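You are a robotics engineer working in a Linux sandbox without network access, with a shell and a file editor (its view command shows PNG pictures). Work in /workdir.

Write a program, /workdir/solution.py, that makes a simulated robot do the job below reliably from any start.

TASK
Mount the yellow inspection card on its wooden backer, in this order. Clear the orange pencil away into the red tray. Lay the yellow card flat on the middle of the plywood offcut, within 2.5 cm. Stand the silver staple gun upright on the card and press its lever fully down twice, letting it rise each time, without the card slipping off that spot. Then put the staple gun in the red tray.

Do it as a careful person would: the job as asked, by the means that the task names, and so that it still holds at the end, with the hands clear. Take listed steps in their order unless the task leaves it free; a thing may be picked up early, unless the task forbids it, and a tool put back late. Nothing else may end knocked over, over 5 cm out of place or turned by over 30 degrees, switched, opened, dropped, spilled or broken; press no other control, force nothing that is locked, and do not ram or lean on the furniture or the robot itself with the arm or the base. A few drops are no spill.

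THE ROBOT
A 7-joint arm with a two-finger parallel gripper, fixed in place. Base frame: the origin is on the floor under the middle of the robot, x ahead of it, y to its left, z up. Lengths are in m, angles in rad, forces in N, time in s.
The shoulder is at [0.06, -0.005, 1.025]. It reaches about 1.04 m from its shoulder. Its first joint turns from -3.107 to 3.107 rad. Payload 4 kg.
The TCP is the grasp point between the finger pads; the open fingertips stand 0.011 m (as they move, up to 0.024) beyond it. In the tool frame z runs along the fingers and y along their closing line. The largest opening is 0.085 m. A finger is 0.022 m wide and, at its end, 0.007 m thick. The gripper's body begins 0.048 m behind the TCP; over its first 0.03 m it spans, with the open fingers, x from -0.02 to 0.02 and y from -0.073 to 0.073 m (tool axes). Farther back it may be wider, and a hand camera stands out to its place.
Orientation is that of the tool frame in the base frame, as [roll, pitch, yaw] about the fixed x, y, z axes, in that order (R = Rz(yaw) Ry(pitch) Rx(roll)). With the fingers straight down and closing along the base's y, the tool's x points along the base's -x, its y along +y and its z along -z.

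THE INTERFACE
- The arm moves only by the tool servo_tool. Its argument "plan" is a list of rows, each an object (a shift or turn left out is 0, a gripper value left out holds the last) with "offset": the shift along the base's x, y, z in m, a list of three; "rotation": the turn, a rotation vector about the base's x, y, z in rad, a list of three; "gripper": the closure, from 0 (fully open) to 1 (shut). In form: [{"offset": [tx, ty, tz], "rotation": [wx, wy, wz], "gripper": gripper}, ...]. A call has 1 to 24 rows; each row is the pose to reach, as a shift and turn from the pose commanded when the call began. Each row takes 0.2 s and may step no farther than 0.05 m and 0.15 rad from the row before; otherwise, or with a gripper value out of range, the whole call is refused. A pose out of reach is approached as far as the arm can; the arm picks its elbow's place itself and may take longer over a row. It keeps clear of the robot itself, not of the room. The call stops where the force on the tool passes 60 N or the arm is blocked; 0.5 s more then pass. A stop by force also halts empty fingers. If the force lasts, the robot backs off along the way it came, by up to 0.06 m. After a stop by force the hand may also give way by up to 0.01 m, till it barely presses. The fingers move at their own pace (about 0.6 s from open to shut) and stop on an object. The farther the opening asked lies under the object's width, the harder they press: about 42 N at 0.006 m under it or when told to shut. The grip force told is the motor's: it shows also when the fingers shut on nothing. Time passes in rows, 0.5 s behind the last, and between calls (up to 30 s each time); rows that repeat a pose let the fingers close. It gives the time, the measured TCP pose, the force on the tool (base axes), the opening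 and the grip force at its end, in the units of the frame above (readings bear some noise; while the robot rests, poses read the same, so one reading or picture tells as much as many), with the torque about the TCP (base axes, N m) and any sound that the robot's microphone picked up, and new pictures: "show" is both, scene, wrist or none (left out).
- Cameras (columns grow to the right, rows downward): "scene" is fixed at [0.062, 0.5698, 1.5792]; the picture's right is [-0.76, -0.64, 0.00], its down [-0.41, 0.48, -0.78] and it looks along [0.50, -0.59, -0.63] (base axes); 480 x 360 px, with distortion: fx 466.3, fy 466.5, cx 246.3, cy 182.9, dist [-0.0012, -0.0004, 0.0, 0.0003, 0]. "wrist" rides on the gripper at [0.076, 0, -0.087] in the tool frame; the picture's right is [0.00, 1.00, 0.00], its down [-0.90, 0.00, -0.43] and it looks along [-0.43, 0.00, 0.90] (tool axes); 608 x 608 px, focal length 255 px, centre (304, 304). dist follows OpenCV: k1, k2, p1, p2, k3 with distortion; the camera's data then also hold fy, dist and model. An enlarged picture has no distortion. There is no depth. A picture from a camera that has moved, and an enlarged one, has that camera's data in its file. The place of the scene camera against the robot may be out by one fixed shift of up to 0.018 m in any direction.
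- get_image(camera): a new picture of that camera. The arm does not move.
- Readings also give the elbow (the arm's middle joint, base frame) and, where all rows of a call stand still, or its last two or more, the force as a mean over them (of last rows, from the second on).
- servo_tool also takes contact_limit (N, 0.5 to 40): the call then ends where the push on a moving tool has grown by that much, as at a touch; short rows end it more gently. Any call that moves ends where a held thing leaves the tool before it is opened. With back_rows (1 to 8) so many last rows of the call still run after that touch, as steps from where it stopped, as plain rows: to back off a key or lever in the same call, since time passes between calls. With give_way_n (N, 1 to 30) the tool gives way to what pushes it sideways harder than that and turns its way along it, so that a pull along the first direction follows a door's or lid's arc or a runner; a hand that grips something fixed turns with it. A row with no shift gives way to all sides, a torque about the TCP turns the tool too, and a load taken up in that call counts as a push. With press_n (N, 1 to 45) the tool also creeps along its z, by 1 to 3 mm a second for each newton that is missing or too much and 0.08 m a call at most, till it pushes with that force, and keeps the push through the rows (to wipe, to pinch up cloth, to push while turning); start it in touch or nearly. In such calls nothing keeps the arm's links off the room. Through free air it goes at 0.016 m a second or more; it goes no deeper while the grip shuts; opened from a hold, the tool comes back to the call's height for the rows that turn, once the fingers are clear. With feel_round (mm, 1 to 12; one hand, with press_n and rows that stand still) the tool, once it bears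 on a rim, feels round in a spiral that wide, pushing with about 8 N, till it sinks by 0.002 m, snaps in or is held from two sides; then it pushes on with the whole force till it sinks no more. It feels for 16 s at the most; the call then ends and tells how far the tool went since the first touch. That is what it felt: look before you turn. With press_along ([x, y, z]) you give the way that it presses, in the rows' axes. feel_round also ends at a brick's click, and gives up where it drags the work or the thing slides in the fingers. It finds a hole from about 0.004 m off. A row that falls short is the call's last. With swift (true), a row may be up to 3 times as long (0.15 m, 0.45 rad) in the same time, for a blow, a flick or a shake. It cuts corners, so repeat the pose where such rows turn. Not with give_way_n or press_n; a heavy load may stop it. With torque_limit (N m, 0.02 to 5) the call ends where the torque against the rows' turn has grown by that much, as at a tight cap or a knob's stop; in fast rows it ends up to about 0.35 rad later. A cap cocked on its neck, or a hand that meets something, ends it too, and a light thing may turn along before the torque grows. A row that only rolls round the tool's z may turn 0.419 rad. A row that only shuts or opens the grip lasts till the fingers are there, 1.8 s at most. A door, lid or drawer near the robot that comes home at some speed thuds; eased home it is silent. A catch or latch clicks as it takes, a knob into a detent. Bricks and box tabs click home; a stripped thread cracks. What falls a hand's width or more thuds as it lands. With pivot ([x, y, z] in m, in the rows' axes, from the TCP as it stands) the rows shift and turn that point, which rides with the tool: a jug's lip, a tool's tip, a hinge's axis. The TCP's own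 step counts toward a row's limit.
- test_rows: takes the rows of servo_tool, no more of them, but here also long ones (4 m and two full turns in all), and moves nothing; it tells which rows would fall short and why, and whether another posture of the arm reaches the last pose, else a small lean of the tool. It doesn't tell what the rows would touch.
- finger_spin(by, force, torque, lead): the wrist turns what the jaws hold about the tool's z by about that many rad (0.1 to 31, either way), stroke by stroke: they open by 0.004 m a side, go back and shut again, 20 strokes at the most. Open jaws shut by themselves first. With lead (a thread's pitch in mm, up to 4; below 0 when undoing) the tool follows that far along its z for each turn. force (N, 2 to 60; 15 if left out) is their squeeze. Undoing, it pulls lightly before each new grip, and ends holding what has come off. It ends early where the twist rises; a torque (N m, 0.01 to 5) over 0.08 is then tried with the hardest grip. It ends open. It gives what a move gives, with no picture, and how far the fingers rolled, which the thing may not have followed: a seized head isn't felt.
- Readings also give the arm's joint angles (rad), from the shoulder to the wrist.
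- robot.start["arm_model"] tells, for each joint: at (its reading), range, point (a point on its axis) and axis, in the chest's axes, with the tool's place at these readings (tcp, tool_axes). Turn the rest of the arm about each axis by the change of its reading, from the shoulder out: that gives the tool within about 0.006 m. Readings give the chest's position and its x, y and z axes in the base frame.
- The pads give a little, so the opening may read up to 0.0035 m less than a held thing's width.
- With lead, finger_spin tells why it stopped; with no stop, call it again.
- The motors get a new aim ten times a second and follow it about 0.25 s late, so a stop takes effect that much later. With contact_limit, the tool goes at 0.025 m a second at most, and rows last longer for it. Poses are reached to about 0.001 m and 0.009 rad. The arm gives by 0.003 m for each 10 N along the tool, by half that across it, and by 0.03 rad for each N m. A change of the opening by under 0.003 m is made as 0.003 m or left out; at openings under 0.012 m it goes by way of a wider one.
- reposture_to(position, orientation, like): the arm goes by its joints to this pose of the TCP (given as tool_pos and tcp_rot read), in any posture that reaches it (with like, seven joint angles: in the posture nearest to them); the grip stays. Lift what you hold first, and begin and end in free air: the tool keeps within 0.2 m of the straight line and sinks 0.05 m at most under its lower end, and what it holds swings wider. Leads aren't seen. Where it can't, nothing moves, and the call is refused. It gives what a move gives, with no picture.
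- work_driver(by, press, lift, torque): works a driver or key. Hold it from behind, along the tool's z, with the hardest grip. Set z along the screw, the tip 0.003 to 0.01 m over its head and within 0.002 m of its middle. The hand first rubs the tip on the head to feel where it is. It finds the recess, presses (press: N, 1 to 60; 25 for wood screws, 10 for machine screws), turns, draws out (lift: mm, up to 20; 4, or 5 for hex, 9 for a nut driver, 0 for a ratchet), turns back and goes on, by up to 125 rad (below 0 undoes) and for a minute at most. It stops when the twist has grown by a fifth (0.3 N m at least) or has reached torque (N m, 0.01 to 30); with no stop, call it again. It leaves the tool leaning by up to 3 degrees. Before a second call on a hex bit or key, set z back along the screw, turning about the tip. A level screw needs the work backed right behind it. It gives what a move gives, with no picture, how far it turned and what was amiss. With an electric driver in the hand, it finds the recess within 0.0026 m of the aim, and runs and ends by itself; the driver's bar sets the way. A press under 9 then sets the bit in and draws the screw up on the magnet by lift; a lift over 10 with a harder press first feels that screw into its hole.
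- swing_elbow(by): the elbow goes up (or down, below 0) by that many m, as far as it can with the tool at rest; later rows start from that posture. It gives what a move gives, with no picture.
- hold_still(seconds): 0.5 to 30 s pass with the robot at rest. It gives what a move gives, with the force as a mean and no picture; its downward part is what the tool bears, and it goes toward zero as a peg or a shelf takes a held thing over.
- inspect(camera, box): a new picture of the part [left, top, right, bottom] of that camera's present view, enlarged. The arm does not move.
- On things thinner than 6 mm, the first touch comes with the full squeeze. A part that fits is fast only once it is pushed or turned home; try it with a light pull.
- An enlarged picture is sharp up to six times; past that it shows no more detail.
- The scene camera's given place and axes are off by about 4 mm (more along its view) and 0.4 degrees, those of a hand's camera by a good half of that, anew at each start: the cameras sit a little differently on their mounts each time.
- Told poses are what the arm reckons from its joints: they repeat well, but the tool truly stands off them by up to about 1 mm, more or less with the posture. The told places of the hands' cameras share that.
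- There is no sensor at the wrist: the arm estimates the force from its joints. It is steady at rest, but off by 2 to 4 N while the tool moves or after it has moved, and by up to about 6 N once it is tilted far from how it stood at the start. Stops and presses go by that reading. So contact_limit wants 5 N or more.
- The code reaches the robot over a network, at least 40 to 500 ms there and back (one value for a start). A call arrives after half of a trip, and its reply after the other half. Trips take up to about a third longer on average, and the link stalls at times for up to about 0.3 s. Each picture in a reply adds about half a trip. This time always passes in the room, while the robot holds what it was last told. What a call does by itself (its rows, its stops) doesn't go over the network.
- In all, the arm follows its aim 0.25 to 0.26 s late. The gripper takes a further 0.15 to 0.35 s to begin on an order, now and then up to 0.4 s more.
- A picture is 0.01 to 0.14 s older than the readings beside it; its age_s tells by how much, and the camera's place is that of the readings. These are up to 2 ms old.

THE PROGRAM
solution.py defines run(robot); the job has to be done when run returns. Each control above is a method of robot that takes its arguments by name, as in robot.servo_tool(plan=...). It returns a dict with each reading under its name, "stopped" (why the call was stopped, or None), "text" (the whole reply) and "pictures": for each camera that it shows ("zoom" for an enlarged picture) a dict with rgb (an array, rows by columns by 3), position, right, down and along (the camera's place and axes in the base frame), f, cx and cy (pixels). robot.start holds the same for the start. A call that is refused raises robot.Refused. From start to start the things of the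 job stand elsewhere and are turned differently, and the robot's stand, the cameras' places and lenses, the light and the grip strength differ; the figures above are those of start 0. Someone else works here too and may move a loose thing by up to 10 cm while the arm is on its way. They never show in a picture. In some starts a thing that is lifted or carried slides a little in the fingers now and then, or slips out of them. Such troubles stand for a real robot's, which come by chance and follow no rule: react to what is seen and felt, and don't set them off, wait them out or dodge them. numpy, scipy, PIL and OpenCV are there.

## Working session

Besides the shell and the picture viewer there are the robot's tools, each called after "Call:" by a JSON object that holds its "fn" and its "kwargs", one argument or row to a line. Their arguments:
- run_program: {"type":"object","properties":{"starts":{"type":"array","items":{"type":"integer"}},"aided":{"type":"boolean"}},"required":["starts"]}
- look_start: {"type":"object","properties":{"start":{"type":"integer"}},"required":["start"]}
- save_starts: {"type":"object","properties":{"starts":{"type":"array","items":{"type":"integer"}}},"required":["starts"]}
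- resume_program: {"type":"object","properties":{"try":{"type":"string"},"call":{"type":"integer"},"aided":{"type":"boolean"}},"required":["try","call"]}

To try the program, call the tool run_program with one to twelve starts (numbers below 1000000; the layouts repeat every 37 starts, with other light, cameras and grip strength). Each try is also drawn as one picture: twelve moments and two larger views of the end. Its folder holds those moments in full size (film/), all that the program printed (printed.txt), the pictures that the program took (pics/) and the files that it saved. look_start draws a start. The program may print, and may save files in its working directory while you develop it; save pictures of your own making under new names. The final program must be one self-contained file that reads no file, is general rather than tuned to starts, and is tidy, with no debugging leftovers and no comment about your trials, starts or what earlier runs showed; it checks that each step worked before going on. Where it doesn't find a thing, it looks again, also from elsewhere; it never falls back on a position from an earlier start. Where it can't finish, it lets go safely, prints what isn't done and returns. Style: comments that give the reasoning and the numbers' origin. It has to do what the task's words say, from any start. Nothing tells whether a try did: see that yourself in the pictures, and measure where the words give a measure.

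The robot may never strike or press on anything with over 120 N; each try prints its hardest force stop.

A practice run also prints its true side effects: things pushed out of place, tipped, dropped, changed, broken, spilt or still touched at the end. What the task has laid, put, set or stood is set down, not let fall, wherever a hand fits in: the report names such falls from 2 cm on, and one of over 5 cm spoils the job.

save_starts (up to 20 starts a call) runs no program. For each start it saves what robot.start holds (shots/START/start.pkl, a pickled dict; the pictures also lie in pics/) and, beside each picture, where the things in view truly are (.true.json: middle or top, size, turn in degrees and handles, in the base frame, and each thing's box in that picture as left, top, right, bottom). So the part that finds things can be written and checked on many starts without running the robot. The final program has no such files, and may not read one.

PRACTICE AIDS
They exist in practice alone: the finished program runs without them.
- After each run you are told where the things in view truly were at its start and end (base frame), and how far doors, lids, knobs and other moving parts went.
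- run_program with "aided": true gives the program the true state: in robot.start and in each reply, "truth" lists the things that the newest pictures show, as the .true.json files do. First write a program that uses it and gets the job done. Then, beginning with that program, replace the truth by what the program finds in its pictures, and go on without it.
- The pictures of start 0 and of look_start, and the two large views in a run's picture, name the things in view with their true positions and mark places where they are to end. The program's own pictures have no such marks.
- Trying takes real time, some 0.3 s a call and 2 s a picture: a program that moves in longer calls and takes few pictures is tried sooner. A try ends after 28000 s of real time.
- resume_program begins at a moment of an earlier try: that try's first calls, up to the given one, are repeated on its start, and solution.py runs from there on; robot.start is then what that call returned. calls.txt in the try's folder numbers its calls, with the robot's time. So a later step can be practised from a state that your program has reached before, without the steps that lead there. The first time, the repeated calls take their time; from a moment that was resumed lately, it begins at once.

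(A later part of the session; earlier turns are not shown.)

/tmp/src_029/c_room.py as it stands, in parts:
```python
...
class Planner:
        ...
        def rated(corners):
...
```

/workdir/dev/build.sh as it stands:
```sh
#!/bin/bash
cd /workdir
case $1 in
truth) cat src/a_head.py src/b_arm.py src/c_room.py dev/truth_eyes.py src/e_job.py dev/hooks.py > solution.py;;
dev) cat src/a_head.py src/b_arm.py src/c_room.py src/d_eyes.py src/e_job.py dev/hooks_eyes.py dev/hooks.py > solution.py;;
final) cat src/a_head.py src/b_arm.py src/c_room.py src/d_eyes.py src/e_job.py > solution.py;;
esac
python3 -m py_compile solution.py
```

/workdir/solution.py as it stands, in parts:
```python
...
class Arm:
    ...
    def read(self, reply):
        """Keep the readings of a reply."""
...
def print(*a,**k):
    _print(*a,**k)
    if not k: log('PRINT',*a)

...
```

```bash
cd /workdir && cat src/d_eyes.py
```

```text
# ------------------------------------------------------------------ seeing

CAMERA = np.array([0.076, 0.0, -0.087])    # the wrist camera's place in the tool's axes

# The left half of the open hand in the wrist picture, with 6 pixels to spare.
# However far the jaws shut, they stay under row 325.
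OPEN_HAND = np.array([(0, 462), (38, 424), (78, 424), (122, 414), (144, 390), (184, 341),
                      (213, 339), (221, 378), (200, 440), (204, 492), (230, 481), (304, 481),
                      (304, 608), (0, 608)])
ABOVE_HAND = 325


def slab(length, width, heights, radius=0.0):
    """The corners of a level slab whose upright edges may be rounded."""
    return np.array([np.sign(heading(a)) * [length / 2 - radius, width / 2 - radius, 0]
                     + radius * heading(a) + h * UP
                     for a in np.radians(np.arange(15, 360, 30)) for h in heights])


LEVER_TOP = np.array([[u, side, h] for u, h in (LEVER_FRONT, LEVER_REAR)
                      for side in (-0.0157, 0.0157)])

# What is looked for of each thing: the corners of a convex body of one colour.
BODIES = {
    "tray": np.vstack([slab(*TRAY[:2], (TRAY[2],), 0.018), slab(0.251, 0.165, (0.0,), 0.012)]),
    "plywood": slab(*PLYWOOD[:2], (PLYWOOD[2],)),
    "card": slab(*CARD[:2], (CARD[2],)),
    "pencil": slab(0.154, PENCIL[1], (0.002, PENCIL[2] - 0.001)),
    "gun": np.vstack([LEVER_TOP, LEVER_TOP - [0.002, 0, 0.008]])}


def ramp(values, zero, one):
    return np.clip((values - zero) / (one - zero), 0, 1)


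def grown(mask, pixels):
    return cv2.dilate(mask.astype(np.uint8), np.ones((2 * pixels + 1,) * 2, np.uint8)) > 0


def wood_tones(tones):
    """The bench's tones: the commonest brown, where deeper ones count more than the floor's."""
    warm, yellow, _ = tones.T
    brown = (abs(warm - yellow) < 0.25) * np.exp(4 * np.minimum(warm + yellow, 1.3))
    steps = np.arange(0.2, 0.8, 0.02)
    counts = np.histogram2d(warm, yellow, (steps, steps), weights=brown)[0]
    counts = ndimage.gaussian_filter(counts, 1.5)
    peak = steps[list(np.unravel_index(counts.argmax(), counts.shape))] + 0.01
    weights = np.exp(-(((tones[:, :2] - peak) / 0.08) ** 2).sum(1)) + 1e-12
    return (weights @ tones / weights.sum()).astype(np.float32)


class View:
    """One wrist picture: where points appear in it, and how much each pixel is like each thing."""

    def __init__(self, picture, held=None):
        self.position = np.array(picture["position"])
        self.axes = np.array([picture[axis] for axis in ("right", "down", "along")])
        self.f, self.centre = picture["f"], np.array([picture["cx"], picture["cy"]]) - 0.5
        # The logit undoes the camera's tone curve. Light and colour cast then only add
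        # to the tones, so they drop out against the bench's own tones.
        self.rgb = rgb = cv2.GaussianBlur(picture["rgb"].astype(np.float32), (0, 0), 0.7)
        red, green, blue = np.moveaxis(np.log((rgb + 4) / (320 - rgb)), -1, 0)
        tones = np.dstack([red - green, green - blue, green])
        warm, yellow, light = np.moveaxis(tones - wood_tones(tones[::4, ::4].reshape(-1, 3)), -1, 0)
        # Measured (warm, yellow): card (-0.12, 0.45), lever (0.15, 0.47), pencil (0.75, 0.2),
        # tray (0.9, -0.2), floor (-0.2, -0.25). Each limit lies midway between two of these.
        amber, orange = warm - 0.2 * (yellow - 0.45), yellow - 0.15 * warm
        self.like = like = {
            "card": (ramp(yellow - 0.3 * warm, 0.12, 0.28) * ramp(yellow, 0.0, 0.1)
                     * ramp(amber, 0.07, -0.01)),
            "gun": (ramp(yellow, 0.12, 0.26) * ramp(amber, -0.01, 0.07)
                    * ramp(yellow - warm, -0.2, -0.05)),
            "tray": ramp(warm, 0.3, 0.55) * ramp(warm - yellow, 0.55, 0.8),
            "wood": ramp(abs(yellow), 0.26, 0.16) * ramp(abs(yellow - warm), 0.3, 0.2),
            "warm": np.clip(warm + yellow, -0.6, 0.0)}
        # The pencil is told from the tray by the tray's own tone, which is -0.33 as a
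        # rule and -0.2 at most. Where red meets yellow or brown, the blur leaves a thin
        # orange line, which is wiped out.
        orange -= min(np.median(np.r_[orange[like["tray"] > 0.5], np.full(2000, -0.33)]), -0.2)
        like["pencil"] = cv2.morphologyEx(
            ramp(warm, 0.25, 0.45) * ramp(orange, 0.13, 0.29) * ramp(warm - yellow, 0.1, 0.25),
            cv2.MORPH_OPEN, np.ones((3, 3)))
        # The plywood has the bench's colour, but is about 0.3 lighter. NaN means hidden.
        like["plywood"] = np.where(grown(like["wood"] < 0.3, 1), np.nan, light / 0.3)
        # The lever's blurred rim has the card's tone.
        like["card"][grown(cv2.blur(like["gun"], (5, 5)) > 0.7, 4)] = np.nan
        # Tools are grey or dark red and darker than the bench; their bits are thin lines.
        self.dark = (yellow < -0.22) & (light < -0.1) & (like["tray"] < 0.3)
        contrast = np.abs(rgb - cv2.medianBlur(picture["rgb"], 11)).max(-1)
        self.lines = contrast > 0.13 * (rgb.max(-1) + 40)

        self.hidden = np.zeros(green.shape, np.uint8)
        if held is None:
            cv2.fillPoly(self.hidden, [OPEN_HAND, OPEN_HAND * [-1, 1] + [green.shape[1], 0]], 1)
        else:
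            self.hidden[ABOVE_HAND:] = 1
            self.hidden |= grown(self.silhouette(held), 6)
        for image in like.values():
            image[self.hidden > 0] = np.nan

    def depth(self, points):
        return np.maximum((points - self.position) @ self.axes[2], 0.01)

    def project(self, points):
        across = (points - self.position) @ self.axes[:2].T
        return self.centre + self.f * across / self.depth(points)[..., None]

    def silhouette(self, points):
        """The pixels covered by the convex body with these corners."""
        hull = cv2.convexHull(np.round(self.project(points)).astype(np.int32))
        return cv2.fillConvexPoly(np.zeros(self.rgb.shape[:2], np.uint8), hull, 1) > 0

    @staticmethod
    def sample(image, pixels):
        """The image at a table of pixel positions; NaN outside it."""
        return cv2.remap(image, pixels.astype(np.float32), None, cv2.INTER_LINEAR,
                         borderValue=(np.nan,) * 3)

    def above(self, name, points):
        """The likeness to a thing at a table of points."""
        return self.sample(self.like[name], self.project(points))

    def edges(self, name, place, reach):
        """Look for the thing's border within reach of where it would be.

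        Returns 100 points of the border in the thing's axes, the border's normals in the
        picture, the pixels found (NaN for none) and which of the points are in sight.
        """
        body = BODIES[name]
        corners = self.project(place.to_base(body))
        ring = cv2.convexHull(corners.astype(np.float32), returnPoints=False)[:, 0]
        ring = np.append(ring, ring[0])
        marks = np.cumsum(np.r_[0, np.linalg.norm(np.diff(body[ring], axis=0), axis=1)])
        at = (np.arange(100) + 0.5) / 100 * marks[-1]
        points = np.column_stack([np.interp(at, marks, column) for column in body[ring].T])
        sides = np.diff(corners[ring], axis=0)[np.searchsorted(marks, at) - 1]
        normals = sides[:, ::-1] * [1, -1] / (np.linalg.norm(sides, axis=1)[:, None] + 1e-9)
        pixels = self.project(place.to_base(points))
        span = int(np.clip(reach * self.f / self.depth(place.to_base(body)).mean(), 3, 40))
        steps = np.arange(-span - 1.5, span + 2, 0.5)
        across = pixels[:, None] + steps[:, None] * normals[:, None]
        profile, colours = self.sample(self.like[name], across), self.sample(self.rgb, across)
        drop, steps = profile[:, :-6] - profile[:, 6:], steps[3:-3]
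        in_sight = np.isfinite(drop[:, abs(steps) <= 1]).all(1)
        drop = np.maximum(np.nan_to_num(drop), 0)
        best = np.argmax(drop * (1 - 0.4 * (steps / span) ** 2), axis=1)
        # The likeness tells which edge it is; the plain colours tell exactly where.
        change = np.nan_to_num(((colours[:, 1:-5] - colours[:, 5:-1]) ** 2).sum(-1))
        weight = change * (abs(steps - steps[best, None]) <= 2.5) + 1e-9
        found = pixels + normals * ((weight @ steps) / weight.sum(1))[:, None]
        found[drop[np.arange(100), best] < 0.3] = np.nan
        return points, normals, found, in_sight


# share: the part of the border in sight that the picture confirms; count: how many
# points of it that is; doubt: by how much the place could be off, given those points.
Fit = namedtuple("Fit", "place share count doubt")


def fit_border(name, views, place, reaches, z_doubt):
    """Move a thing till its border lies on the pictures' edges, looking ever more narrowly.

    This is least squares on x, y, z and yaw, held loosely to the first guess, in which
    points count less the farther they miss.
    """
    start = np.array(place)
    slack = np.array([0.03, 0.03, z_doubt, 0.3])
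    for reach in reaches:
        seen = [(view, *view.edges(name, place, reach)) for view in views]

        def misses(values):
            at = Place(*values)
            return np.concatenate([((view.project(at.to_base(points)) - found) * normals).sum(1)
                                   for view, points, normals, found, _ in seen])
        values = np.array(place)
        for scale in reach * np.array([600, 400, 300, 200]) + 0.5:
            miss = misses(values)
            slopes = np.nan_to_num([(misses(values + 1e-4 * unit) - miss) / 1e-4
                                    for unit in np.eye(4)]).T
            weights = np.nan_to_num(1 / (1 + (miss / scale) ** 2) ** 2)
            # Neighbouring points err alike, so ten of them count as one measurement.
            firmness = 0.1 * slopes.T @ (weights[:, None] * slopes) + np.diag(slack ** -2)
            pull = 0.1 * slopes.T @ (weights * np.nan_to_num(miss)) + (values - start) / slack ** 2
            values = values - np.linalg.solve(firmness, pull)
        place = Place(*values)
    points, in_sight = (np.concatenate([item[i] for item in seen]) for i in (1, 4))
    # The short ends alone fix the place lengthwise, so their few points count for more.
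    size = np.ptp(BODIES[name], axis=0)[:2]
    at_end = np.argmax(abs(points[:, :2] - BODIES[name][:, :2].mean(0)) / size, axis=1) == 0
    worth = in_sight * np.where(at_end, np.sqrt(size[0] / size[1]), 1)
    leeway = np.repeat([1 + 0.0008 * view.f / view.depth(place.to_base(BODIES[name])).mean()
                        for view in views], 100)
    count = worth @ np.nan_to_num(1 / (1 + (misses(values) / leeway) ** 2))
    doubt = np.sqrt(np.diag(np.linalg.inv(firmness)) @ [1, 1, 0, 0.05 ** 2])
    return Fit(place, count / (worth.sum() + 5), count, doubt)


def level_table(xs, ys):
    return grid(xs, ys, [0.0]).reshape(len(xs), len(ys), 3)


def plane(middle, reach, cell):
    """A square table of level points round a point."""
    steps = cell * np.arange(-(reach // cell), reach // cell + 1)
    return middle + level_table(steps, steps)


def guesses(name, views, middle, reach, count):
    """The likeliest Places for a thing within reach of the point middle.

    The pictures are redrawn as seen from above. For every place and turn, the edges
    that face the right way are summed along the four sides of the thing's outline.
    """
    cell, body = 0.005, BODIES[name]
    half = np.ptp(body, axis=0)[:2] / 2
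    top = body[body[:, 2] >= np.median(body[:, 2]), 2].mean()
    points = plane(middle, reach + half[1], cell)
    slopes = np.array([np.gradient(view.above(name, points + top * UP)) for view in views])
    seen = np.isfinite(slopes).all(1).sum(0)
    slopes = np.nan_to_num(slopes)
    window = plane(np.zeros(3), np.hypot(*half) + 3 * cell, cell)
    yaws = np.radians(np.arange(0, 180, 5))
    scores = np.zeros((len(yaws), *seen.shape), np.float32)
    for score, yaw in zip(scores, yaws):
        for quarter in range(4):
            side = Place(0, 0, 0, yaw + quarter * np.pi / 2)
            out, along, _ = np.moveaxis(side.to_local(window), -1, 0)
            half_out, half_along = np.roll(half, quarter)
            line = np.exp(-((out - half_out) / 0.006) ** 2) * (abs(along) < half_along)
            cos, sin = heading(side.yaw)[:2].astype(np.float32)
            drop = ramp(-cos * slopes[:, 0] - sin * slopes[:, 1], 0.15, 0.45).sum(0) / (seen + 0.5)
            score += cv2.filter2D(drop.astype(np.float32), -1, line)
    turns, best = yaws[np.argmax(scores, 0)], np.max(scores, 0)
    for _ in range(count):
        peak = np.unravel_index(best.argmax(), best.shape)
        yield Place(*points[peak], turns[peak])
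        best[np.linalg.norm(points - points[peak], axis=-1) < 0.025] = -np.inf


def bench_height(views, middle):
    """The level at which the pictures agree best on where the card is."""
    levels = middle[2] + np.arange(-0.40, 0.10, 0.01)
    agreement = []
    for level in levels:
        points = plane(np.r_[middle[:2], level], 1.1, 0.01)
        cards = np.nan_to_num([view.above("card", points) for view in views])
        agreement.append((cards.sum(0) ** 2 - (cards ** 2).sum(0)).sum() / (cards.sum() + 1))
    return levels[np.argmax(agreement)]


def warmth(views, points):
    """How warm the colour is at a table of points: the floor is greyer than the bench."""
    seen = np.array([view.above("warm", points) for view in views])
    return np.ma.masked_invalid(seen).mean(0)


def rough_edge(views, card, shoulder):
    """The longest edge of the bench within 0.25 m of the card, and its end by the robot."""
    best = -np.inf, None
    out, along = np.arange(-0.08, 0.29, 0.01), np.arange(-0.5, 0.5, 0.025)
    for yaw in np.radians(np.arange(0, 360, 2)):
        table = warmth(views, card._replace(yaw=yaw).to_base(level_table(out, along)))
        drop = (table[:-2] - table[2:]).filled(0).sum(1)
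        drop = np.convolve(drop, [1, 2, 1], "same")
        if drop.max() > best[0]:
            best = drop.max(), card._replace(yaw=yaw).shifted(out[1 + drop.argmax()])
    edge = best[1]
    along = np.sign(edge.to_local(shoulder)[1]) * np.arange(0.1, 0.9, 0.01)
    table = warmth(views, edge.to_base(level_table(np.arange(-0.5, -0.02, 0.01), along)))
    drop = (table[:, :-4] - table[:, 4:]).filled(0).sum(0)
    return edge, along[2 + np.convolve(drop, [1, 2, 1], "same").argmax()]


def exact_edge(views, edge, reach):
    """The line where the wood first ends, seen from the bench; None if there is none.

    The drawer under the top is of the same wood and stands out farther, but a dark
    line parts the two.
    """
    out, along = np.arange(-reach - 0.005, reach + 0.005, 0.001), np.arange(-0.4, 0.4, 0.002)
    table = edge.to_base(level_table(out, along))
    marks = []
    for view in views:
        pixels = view.project(table)
        colour = np.log(view.sample(view.rgb, pixels) + 10).reshape(len(out), -1, 10, 3).mean(2)
        wood = view.sample(view.like["wood"], pixels).reshape(len(out), -1, 10).mean(2)
        change = np.linalg.norm(colour[4:] - colour[:-4], axis=-1)
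        highest = ndimage.maximum_filter1d(np.nan_to_num(change), 5, axis=0)
        for i, first in enumerate(((change > 0.1) & (change >= highest)).argmax(0)):
            in_sight = np.isfinite(wood[:first + 5, i]).all()
            if first > 2 and in_sight and (wood[:first - 1, i] > 0.5).all():
                marks.append((out[first + 2], along[10 * i + 5]))
    if len(marks) < 6:
        return None
    offset, along = np.transpose(marks)
    lines = grid(out, np.arange(-1, 1, 0.02) * reach / 0.5)
    votes = np.exp(-((offset - lines[:, :1] - lines[:, 1:] * along) / 0.002) ** 2).sum(1)
    shift, slope = lines[(votes * (1 - 0.1 * abs(lines[:, 1]) * 0.5 / reach)).argmax()]
    return edge.shifted(shift, turn=-slope) if votes.max() > max(5, 0.3 * len(marks)) else None


class Clutter:
    """Whatever else stands on the bench, as the cubes that no picture shows to be empty.

    A cube is empty once the bench or one of the job's things was seen through it. It
    counts as filled if it hid the bench in two pictures and was never seen to be empty.
    """

    CELL = 0.01

    def __init__(self, room, shoulder):
        self.room = room
        self.base = room.top    # the cubes stay put when the bench's height is corrected
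        steps = np.arange(-1.0, 1.2, self.CELL)
        ground = grid(steps, steps, [0.0]) + [*shoulder[:2], room.top]
        ground = ground[self.on_bench(ground) & (np.linalg.norm(ground - shoulder, axis=1) < 1.1)]
        # Under 3 cm, print and shadows would pass for things.
        heights = np.arange(0.03, 0.305, self.CELL)
        self.cubes = (ground[:, None] + heights[:, None] * UP).reshape(-1, 3)
        self.votes = np.zeros(len(self.cubes))

    def on_bench(self, points):
        room = self.room
        out, across, _ = room.edge.to_local(points).T
        return (out < -0.015) & (out > -0.55) & (across / room.end < 1 - 0.025 / abs(room.end))

    def carve(self, *views):
        for view in views:
            self.see_through(view)
        self.room.clutter = self.distances()

    def see_through(self, view):
        """Drop the cubes that a picture shows to be empty; vote for those that hide the bench."""
        things = self.room.things

        def shape(name, points, margin):
            if name not in things:
                return np.zeros_like(view.dark)
            return grown(view.silhouette(things[name].to_base(points)), margin)
        pixels = view.project(self.cubes)
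        inside = np.flatnonzero(((pixels > 0) & (pixels < len(view.dark) - 1)).all(1))
        cubes, (column, row) = self.cubes[inside], np.round(pixels[inside]).astype(int).T
        radius = np.minimum(0.7 * self.CELL * view.f / view.depth(cubes), 7)

        def covers(mask):
            return ndimage.distance_transform_edt(~mask)[row, column] < radius
        # The gun is as grey as any tool. It tells nothing, except that the air
        # above it is empty if its lever shows in full.
        hand = view.hidden > 0
        gun, lever = shape("gun", GUN_POINTS, 3), shape("gun", BODIES["gun"], 0)
        in_full = (view.like["gun"][lever] > 0.5).sum() > 0.8 * lever.sum()
        unknown = covers(hand) | covers(gun) & ~(in_full & (cubes[:, 2] > self.room.top + 0.16))
        printed = np.any([shape(name, BODIES[name], 4)
                          for name in ("card", "pencil", "plywood")], axis=0)
        red = (view.like["tray"] > 0.3) & ~shape("tray", BODIES["tray"], 4) & ~printed
        dark = covers((view.dark | red) & ~hand & ~gun)
        lines = covers(view.lines & ~hand & ~gun & ~printed)
        self.votes[inside] += np.maximum(dark, 0.5 * lines)
        keep = np.ones(len(self.cubes), bool)
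        keep[inside[~(dark | lines | unknown)]] = False
        # Shadows cling to the job's own things, and other things keep a finger's width off them.
        for name, margin in (("gun", [0.02, 0.025, 0.06]), ("tray", 0.015)):
            if name in things:
                reach = np.array(SIZES[name]) * [0.5, 0.5, 1] + margin
                keep &= (abs(things[name].to_local(self.cubes)) > reach).any(1)
        self.cubes, self.votes = self.cubes[keep], self.votes[keep]

    def distances(self):
        """A corner, the cell size and a table of distances to the filled cubes."""
        cubes = self.cubes[self.votes >= 2]
        if not len(cubes):
            return None
        corner = np.r_[cubes[:, :2].min(0) - 0.12, self.base - 0.02]
        cells = np.round((cubes - corner) / self.CELL).astype(int)
        filled = np.zeros(cells.max(0) + 12, bool)
        filled[tuple(cells.T)] = True
        # A real thing stands on the bench, on more than a label's or a seam's few cubes.
        # The lowest cubes are in layer 5, and what is under them counts as filled too.
        labels, count = ndimage.label(filled, np.ones((3, 3, 3)))
        filled &= (np.bincount(labels[..., 5].ravel(), minlength=count + 1) >= 25)[labels]
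        filled[..., :5] = filled[..., 5:6]
        if not filled.any():
            return None
        return corner, self.CELL, ndimage.distance_transform_edt(~filled, self.CELL)


class Eyes:
    """Keeps the Room up to date from the wrist camera's pictures."""

    def __init__(self, robot, room, shoulder):
        self.robot, self.room, self.shoulder = robot, room, shoulder
        self.clutter = None
        self.top_doubt = 0.015    # by how much the bench's height may be off

    def snap(self, held=None):
        """Take a picture; held is the points of a thing in the hand."""
        return View(self.robot.get_image(camera="wrist")["pictures"]["wrist"], held)

    def level_under(self, name, point):
        """The height of what a thing at this point would rest on."""
        room = self.room
        if name not in ("tray", "plywood"):
            if room.over("tray", point):
                return room.top + TRAY_FLOOR[2]
            if room.over("plywood", point):
                return room.top + PLYWOOD[2] + CARD[2] * (name == "gun")
        return room.top

    def best_fit(self, name, views, starts):
        """Fit the thing from each of these places, and prefer the one where it was."""
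        known = self.room.things.get(name)
        if name == "gun":    # the same lever with the nose at its other end
            starts = starts + [start.shifted(LEVER_FRONT[0] + LEVER_REAR[0], turn=np.pi)
                               for start in starts]
        rated = []
        for start in starts:
            place = fit_border(name, views, start, (0.025, 0.012, 0.006), 0.015).place
            # The apparent size gives the height to 7 mm; what is well above that lies on something.
            level = self.level_under(name, place.point)
            resting = place.z < level + 0.011
            z = level if resting else place.z
            fit = fit_border(name, views, place._replace(z=z), (0.008, 0.004), 0.004)
            place, score = fit.place._replace(z=z), fit.count * fit.share * (1 if resting else 0.7)
            if known is not None:
                if name != "gun":    # the others look the same either way round
                    place = place._replace(yaw=known.yaw + wrapped(place.yaw - known.yaw, np.pi))
                score *= 1.3 if place.matches(known) else 1
            rated.append((score, fit._replace(place=place)))
        return max(rated)[1]

    def search(self, views):
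        """Find everything anew in pictures of the whole bench. Returns what was not found.

        The search covers the 1.1 m square ahead of the robot, which is about its reach.
        A thing counts as found if well over half of its border in sight is confirmed.
        """
        room = self.room
        ahead = self.shoulder[:2] + [0.5, 0]
        if room.edge is None:
            middle = np.r_[ahead, bench_height(views, self.shoulder)]
            fits = [fit_border("card", views, start, (0.02, 0.012, 0.006), 0.015)
                    for start in guesses("card", views, middle, 0.55, 3)]
            card = max(fits, key=lambda fit: fit.count)
            if card.share < 0.5:
                return ["card"]
            room.top = card.place.z
            edge, room.end = rough_edge(views, card.place, self.shoulder)
            room.edge = exact_edge(views, edge, 0.03)
            if room.edge is None:
                return ["bench's edge"]
        missing = []
        for name in BODIES:
            # Halfway up the plywood will do for things on it as for things beside it.
            middle = np.r_[ahead, room.top + PLYWOOD[2] / 2 * (name not in ("tray", "plywood"))]
            fit = self.best_fit(name, views, list(guesses(name, views, middle, 0.55, 4)))
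            if fit.share > 0.55 and fit.doubt < 0.004:
                room.things[name] = fit.place
            else:
                missing.append(name)
        self.clutter = Clutter(room, self.shoulder)
        self.clutter.carve(*views)
        return missing

    def look(self, *names, held=None):
        """Take a picture, and return those of the named things that it shows.

        People move things by up to 0.1 m, so each is sought within 0.15 m of its known
        place. The other things are only corrected where they have plainly moved.
        """
        room, views = self.room, [self.snap(held)]
        found = set()
        for name in [name for name in BODIES if name in room.things]:
            known = room.things[name]
            fit = self.best_fit(name, views, [known, *guesses(name, views, known.point, 0.15, 3)])
            if name in names and fit.share > 0.6 and fit.doubt < 0.005:
                room.things[name] = fit.place
                found.add(name)
            elif fit.share > 0.8 and fit.count > 70 and flat_distance(fit.place, known) > 0.025:
                room.things[name] = fit.place
        if "card" in found and room.inside_edge(room.things["card"].point) < 0.15:
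            # Card and edge in one picture: the camera's error drops out of their distance.
            room.edge = exact_edge(views, room.edge, 0.012) or room.edge
        if held is None:
            self.clutter.carve(*views)
        return found

    def felt(self, name, point):
        """A thing was felt to rest at this point, which corrects the bench's height."""
        room = self.room
        error = point[2] + 0.001 - self.level_under(name, point)    # the arm gives by 1 mm
        if abs(error) > self.top_doubt:
            return
        self.top_doubt = 0.005
        room.top += error
        room.edge = room.edge.shifted(up=error)
        for other, place in room.things.items():
            room.things[other] = place.shifted(up=error)
```

View /workdir/runs/029_start445/film.png

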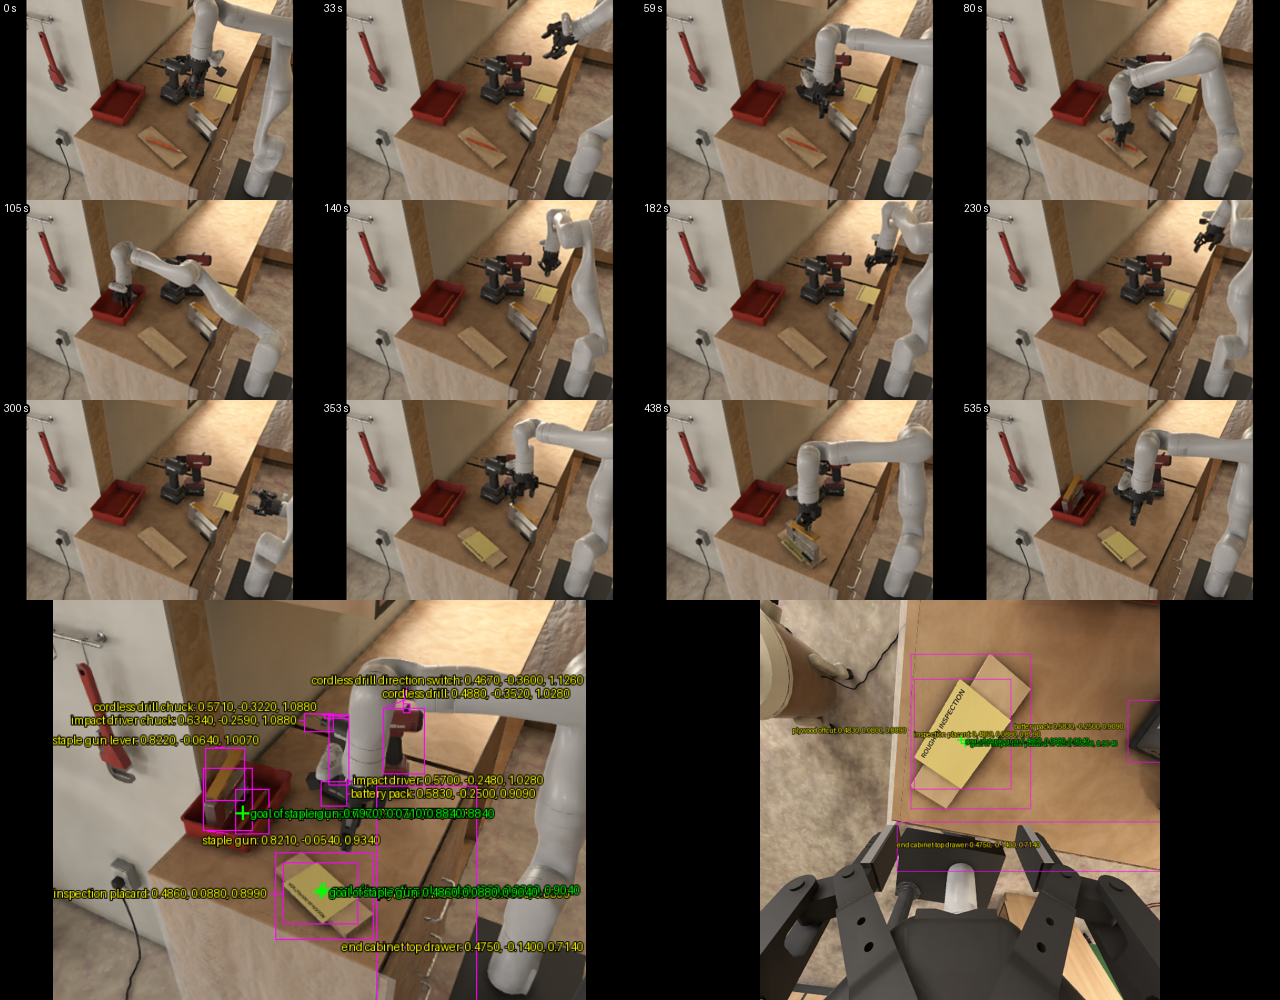

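```bash
cd /workdir && ls runs/029_start445 | head -20; grep -n "gap" runs/029_start473/log.txt | awk '{print}' | head -60
```

```text
calls.txt
film
film.png
log.txt
pics
printed.txt
solution.py
v001.pkl
v002.pkl
v003.pkl
v004.pkl
v005.pkl
v006.pkl
v007.pkl
v008.pkl
v009.pkl
v010.pkl
v011.pkl
v012.pkl
v013.pkl
13:route [ 0.6014 -0.1405  1.1771] cost 0.0295 gap 0.0739 n 16 cpu 0.0
15:route [ 0.5687 -0.055   1.268 ] cost 0.0 gap 0.0767 n 8 cpu 0.0
17:route [0.5435 0.0845 1.2591] cost 0.0 gap 0.0279 n 12 cpu 0.0
19:route [0.566  0.2183 1.1492] cost 0.0 gap 0.0646 n 12 cpu 0.0
22:route [ 0.3512 -0.0141  1.1007] cost 0.0 gap 0.0885 n 20 cpu 0.0
26:route [ 0.4189 -0.0173  1.0268] cost 0.0 gap 0.1006 n 12 cpu 0.0
29:route [ 0.421  -0.018   1.0268] cost 0.0 gap 0.1048 n 4 cpu 0.0
34:route [0.7195 0.309  1.0054] cost 2.6819 gap -0.0036 n 32 cpu 0.6
41:route [0.6076 0.2558 1.0618] cost 0.3476 gap 0.0149 n 12 cpu 0.5
44:route [ 0.6964 -0.134   1.0578] cost 0.0 gap 0.0257 n 23 cpu 0.1
48:route [ 0.7921 -0.1463  1.0003] cost 0.0 gap 0.0349 n 8 cpu 0.0
51:route [ 0.7922 -0.1464  1.0003] cost 0.0 gap 0.0347 n 4 cpu 0.0
57:route [ 0.7063 -0.1647  1.0417] cost 0.0 gap 0.0769 n 4 cpu 0.0
60:route [0.3876 0.0422 1.0867] cost 0.0 gap 0.0275 n 21 cpu 0.2
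63:route [ 0.704  -0.1654  1.0417] cost 0.0 gap 0.0251 n 21 cpu 0.2
67:route [ 0.7434 -0.2926  0.9344] cost 0.0 gap 0.0468 n 38 cpu 0.2
69:route [ 0.473  -0.0499  0.9736] cost 0.0047 gap 0.0254 n 29 cpu 0.3
70:route [0.4803 0.0296 1.1047] cost 0.0 gap 0.0364 n 12 cpu 0.0
75:route [ 0.4391 -0.02    1.0161] cost 0.0 gap 0.0825 n 8 cpu 0.0
81:route [0.4265 0.0482 1.1045] cost 0.0 gap 0.1013 n 8 cpu 0.0
85:route [ 0.5759 -0.0098  1.1465] cost 0.0 gap 0.0497 n 12 cpu 0.0
89:route [ 0.602  -0.085   1.0633] cost 0.0 gap 0.0381 n 8 cpu 0.0
92:route [ 0.6026 -0.0858  1.0633] cost 0.0 gap 0.0463 n 4 cpu 0.0
93:route [ 0.4251 -0.0142  1.0143] cost 0.003 gap 0.024 n 12 cpu 0.2
99:route [0.465  0.0551 1.1675] cost 0.0 gap 0.0469 n 8 cpu 0.0
104:route [0.4449 0.0291 1.1007] cost 0.0 gap 0.0532 n 4 cpu 0.0
107:route [0.4445 0.0297 1.1007] cost 0.0 gap 0.0532 n 4 cpu 0.0
111:route [0.4651 0.055  1.1675] cost 0.0 gap 0.0478 n 4 cpu 0.0
116:route [0.4457 0.0292 1.1007] cost 0.0 gap 0.0532 n 4 cpu 0.0
119:route [0.4457 0.0297 1.1007] cost 0.0 gap 0.0531 n 4 cpu 0.0
123:route [0.4662 0.0551 1.1675] cost 0.0 gap 0.0472 n 4 cpu 0.0
127:route [0.5641 0.2526 1.1557] cost 0.0 gap 0.0395 n 16 cpu 0.0
133:route [0.3759 0.031  1.1675] cost 0.0 gap 0.0525 n 16 cpu 0.0
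138:route [ 0.4262 -0.0158  1.0837] cost 0.0 gap 0.0465 n 16 cpu 0.0
141:route [ 0.4253 -0.0173  1.0837] cost 0.0 gap 0.0462 n 4 cpu 0.0
142:route [0.6945 0.2609 1.0467] cost 0.1591 gap 0.0183 n 22 cpu 0.3
148:route [0.5726 0.2405 1.1215] cost 0.0 gap 0.0346 n 8 cpu 0.0
151:route [0.5637 0.2525 1.1557] cost 0.0 gap 0.0396 n 4 cpu 0.0
155:route [0.5723 0.242  1.1215] cost 0.0 gap 0.0423 n 4 cpu 0.0
158:route [0.3674 0.0186 1.1045] cost 0.0 gap 0.0631 n 16 cpu 0.0
```

```bash
cd /workdir && dev/build.sh final && wc -l solution.py && awk 'length>100{print FILENAME": "FNR}' solution.py; python3 - <<'E'
import ast,re,collections
src=open('/workdir/solution.py').read()
t=ast.parse(src)
words=collections.Counter(re.findall(r'[A-Za-z_][A-Za-z_0-9]*',src))
for n in ast.walk(t):
    if isinstance(n,(ast.FunctionDef,ast.ClassDef)):
        if words[n.name]<2: print('unused def',n.name)
    if isinstance(n,ast.FunctionDef):
        names=collections.Counter(x.id for x in ast.walk(n) if isinstance(x,ast.Name) and isinstance(x.ctx,ast.Load))
        for x in ast.walk(n):
            if isinstance(x,ast.Name) and isinstance(x.ctx,ast.Store) and not names[x.id] and x.id!='_': print('unused local',n.name,x.id)
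        for a in n.args.args:
            if a.arg!='self' and not names[a.arg]: print('unused arg',n.name,a.arg)
        L=n.end_lineno-n.lineno+1
        if L>40: print('long',n.name,L)
for n in t.body:
    if isinstance(n,ast.Assign):
        for x in n.targets:
            if isinstance(x,ast.Name) and words[x.id]<2: print('unused const',x.id)
attrs=collections.Counter(x.attr for x in ast.walk(t) if isinstance(x,ast.Attribute) and isinstance(x.ctx,ast.Load))
for x in ast.walk(t):
    if isinstance(x,ast.Attribute) and isinstance(x.ctx,ast.Store) and not attrs[x.attr]: print('unused attr',x.attr)
E
grep -n -i -E "open\(|pickle|truth|debug|log\b|trial|start [0-9]|earlier|TODO|print\(" solution.py
```

```text
1891 solution.py
unused local guesses score
unused local guesses score
long route 64
long __init__ 45
506:                trial = corners + shake * (self.random.random((3, 1)) < 0.6)
507:                trial[:, 3] = np.clip(trial[:, 3], 0, 1)
508:                rating, corners = min((rating, corners), rated(trial), key=lambda r: r[0].cost)
596:        red, green, blue = np.moveaxis(np.log((rgb + 4) / (320 - rgb)), -1, 0)
819:        colour = np.log(view.sample(view.rgb, pixels) + 10).reshape(len(out), -1, 10, 3).mean(2)
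1169:        """Free poses that put the camera at one of target + rays, the earlier the better.
1873:                print(f"Setback: {setback}. Looking again.")
1889:        print(f"Stopped, as {reason}. Not done: {'; '.join(PARTS[job.part:])}.")
1891:        print("Done.")
```

```bash
cd /workdir && python3 - <<'E'
p='src/c_room.py'
s=open(p).read()
s=s.replace("""                trial = corners + shake * (self.random.random((3, 1)) < 0.6)
                trial[:, 3] = np.clip(trial[:, 3], 0, 1)
                rating, corners = min((rating, corners), rated(trial), key=lambda r: r[0].cost)""",
"""                shaken = corners + shake * (self.random.random((3, 1)) < 0.6)
                shaken[:, 3] = np.clip(shaken[:, 3], 0, 1)
                rating, corners = min((rating, corners), rated(shaken), key=lambda r: r[0].cost)""")
open(p,'w').write(s)
E
dev/build.sh final && awk 'length>100{print FILENAME": "FNR}' solution.py; md5sum solution.py; cp solution.py /tmp/final_030.py
```

```text
14a1257866753da981b9d706a593c528  solution.py
```

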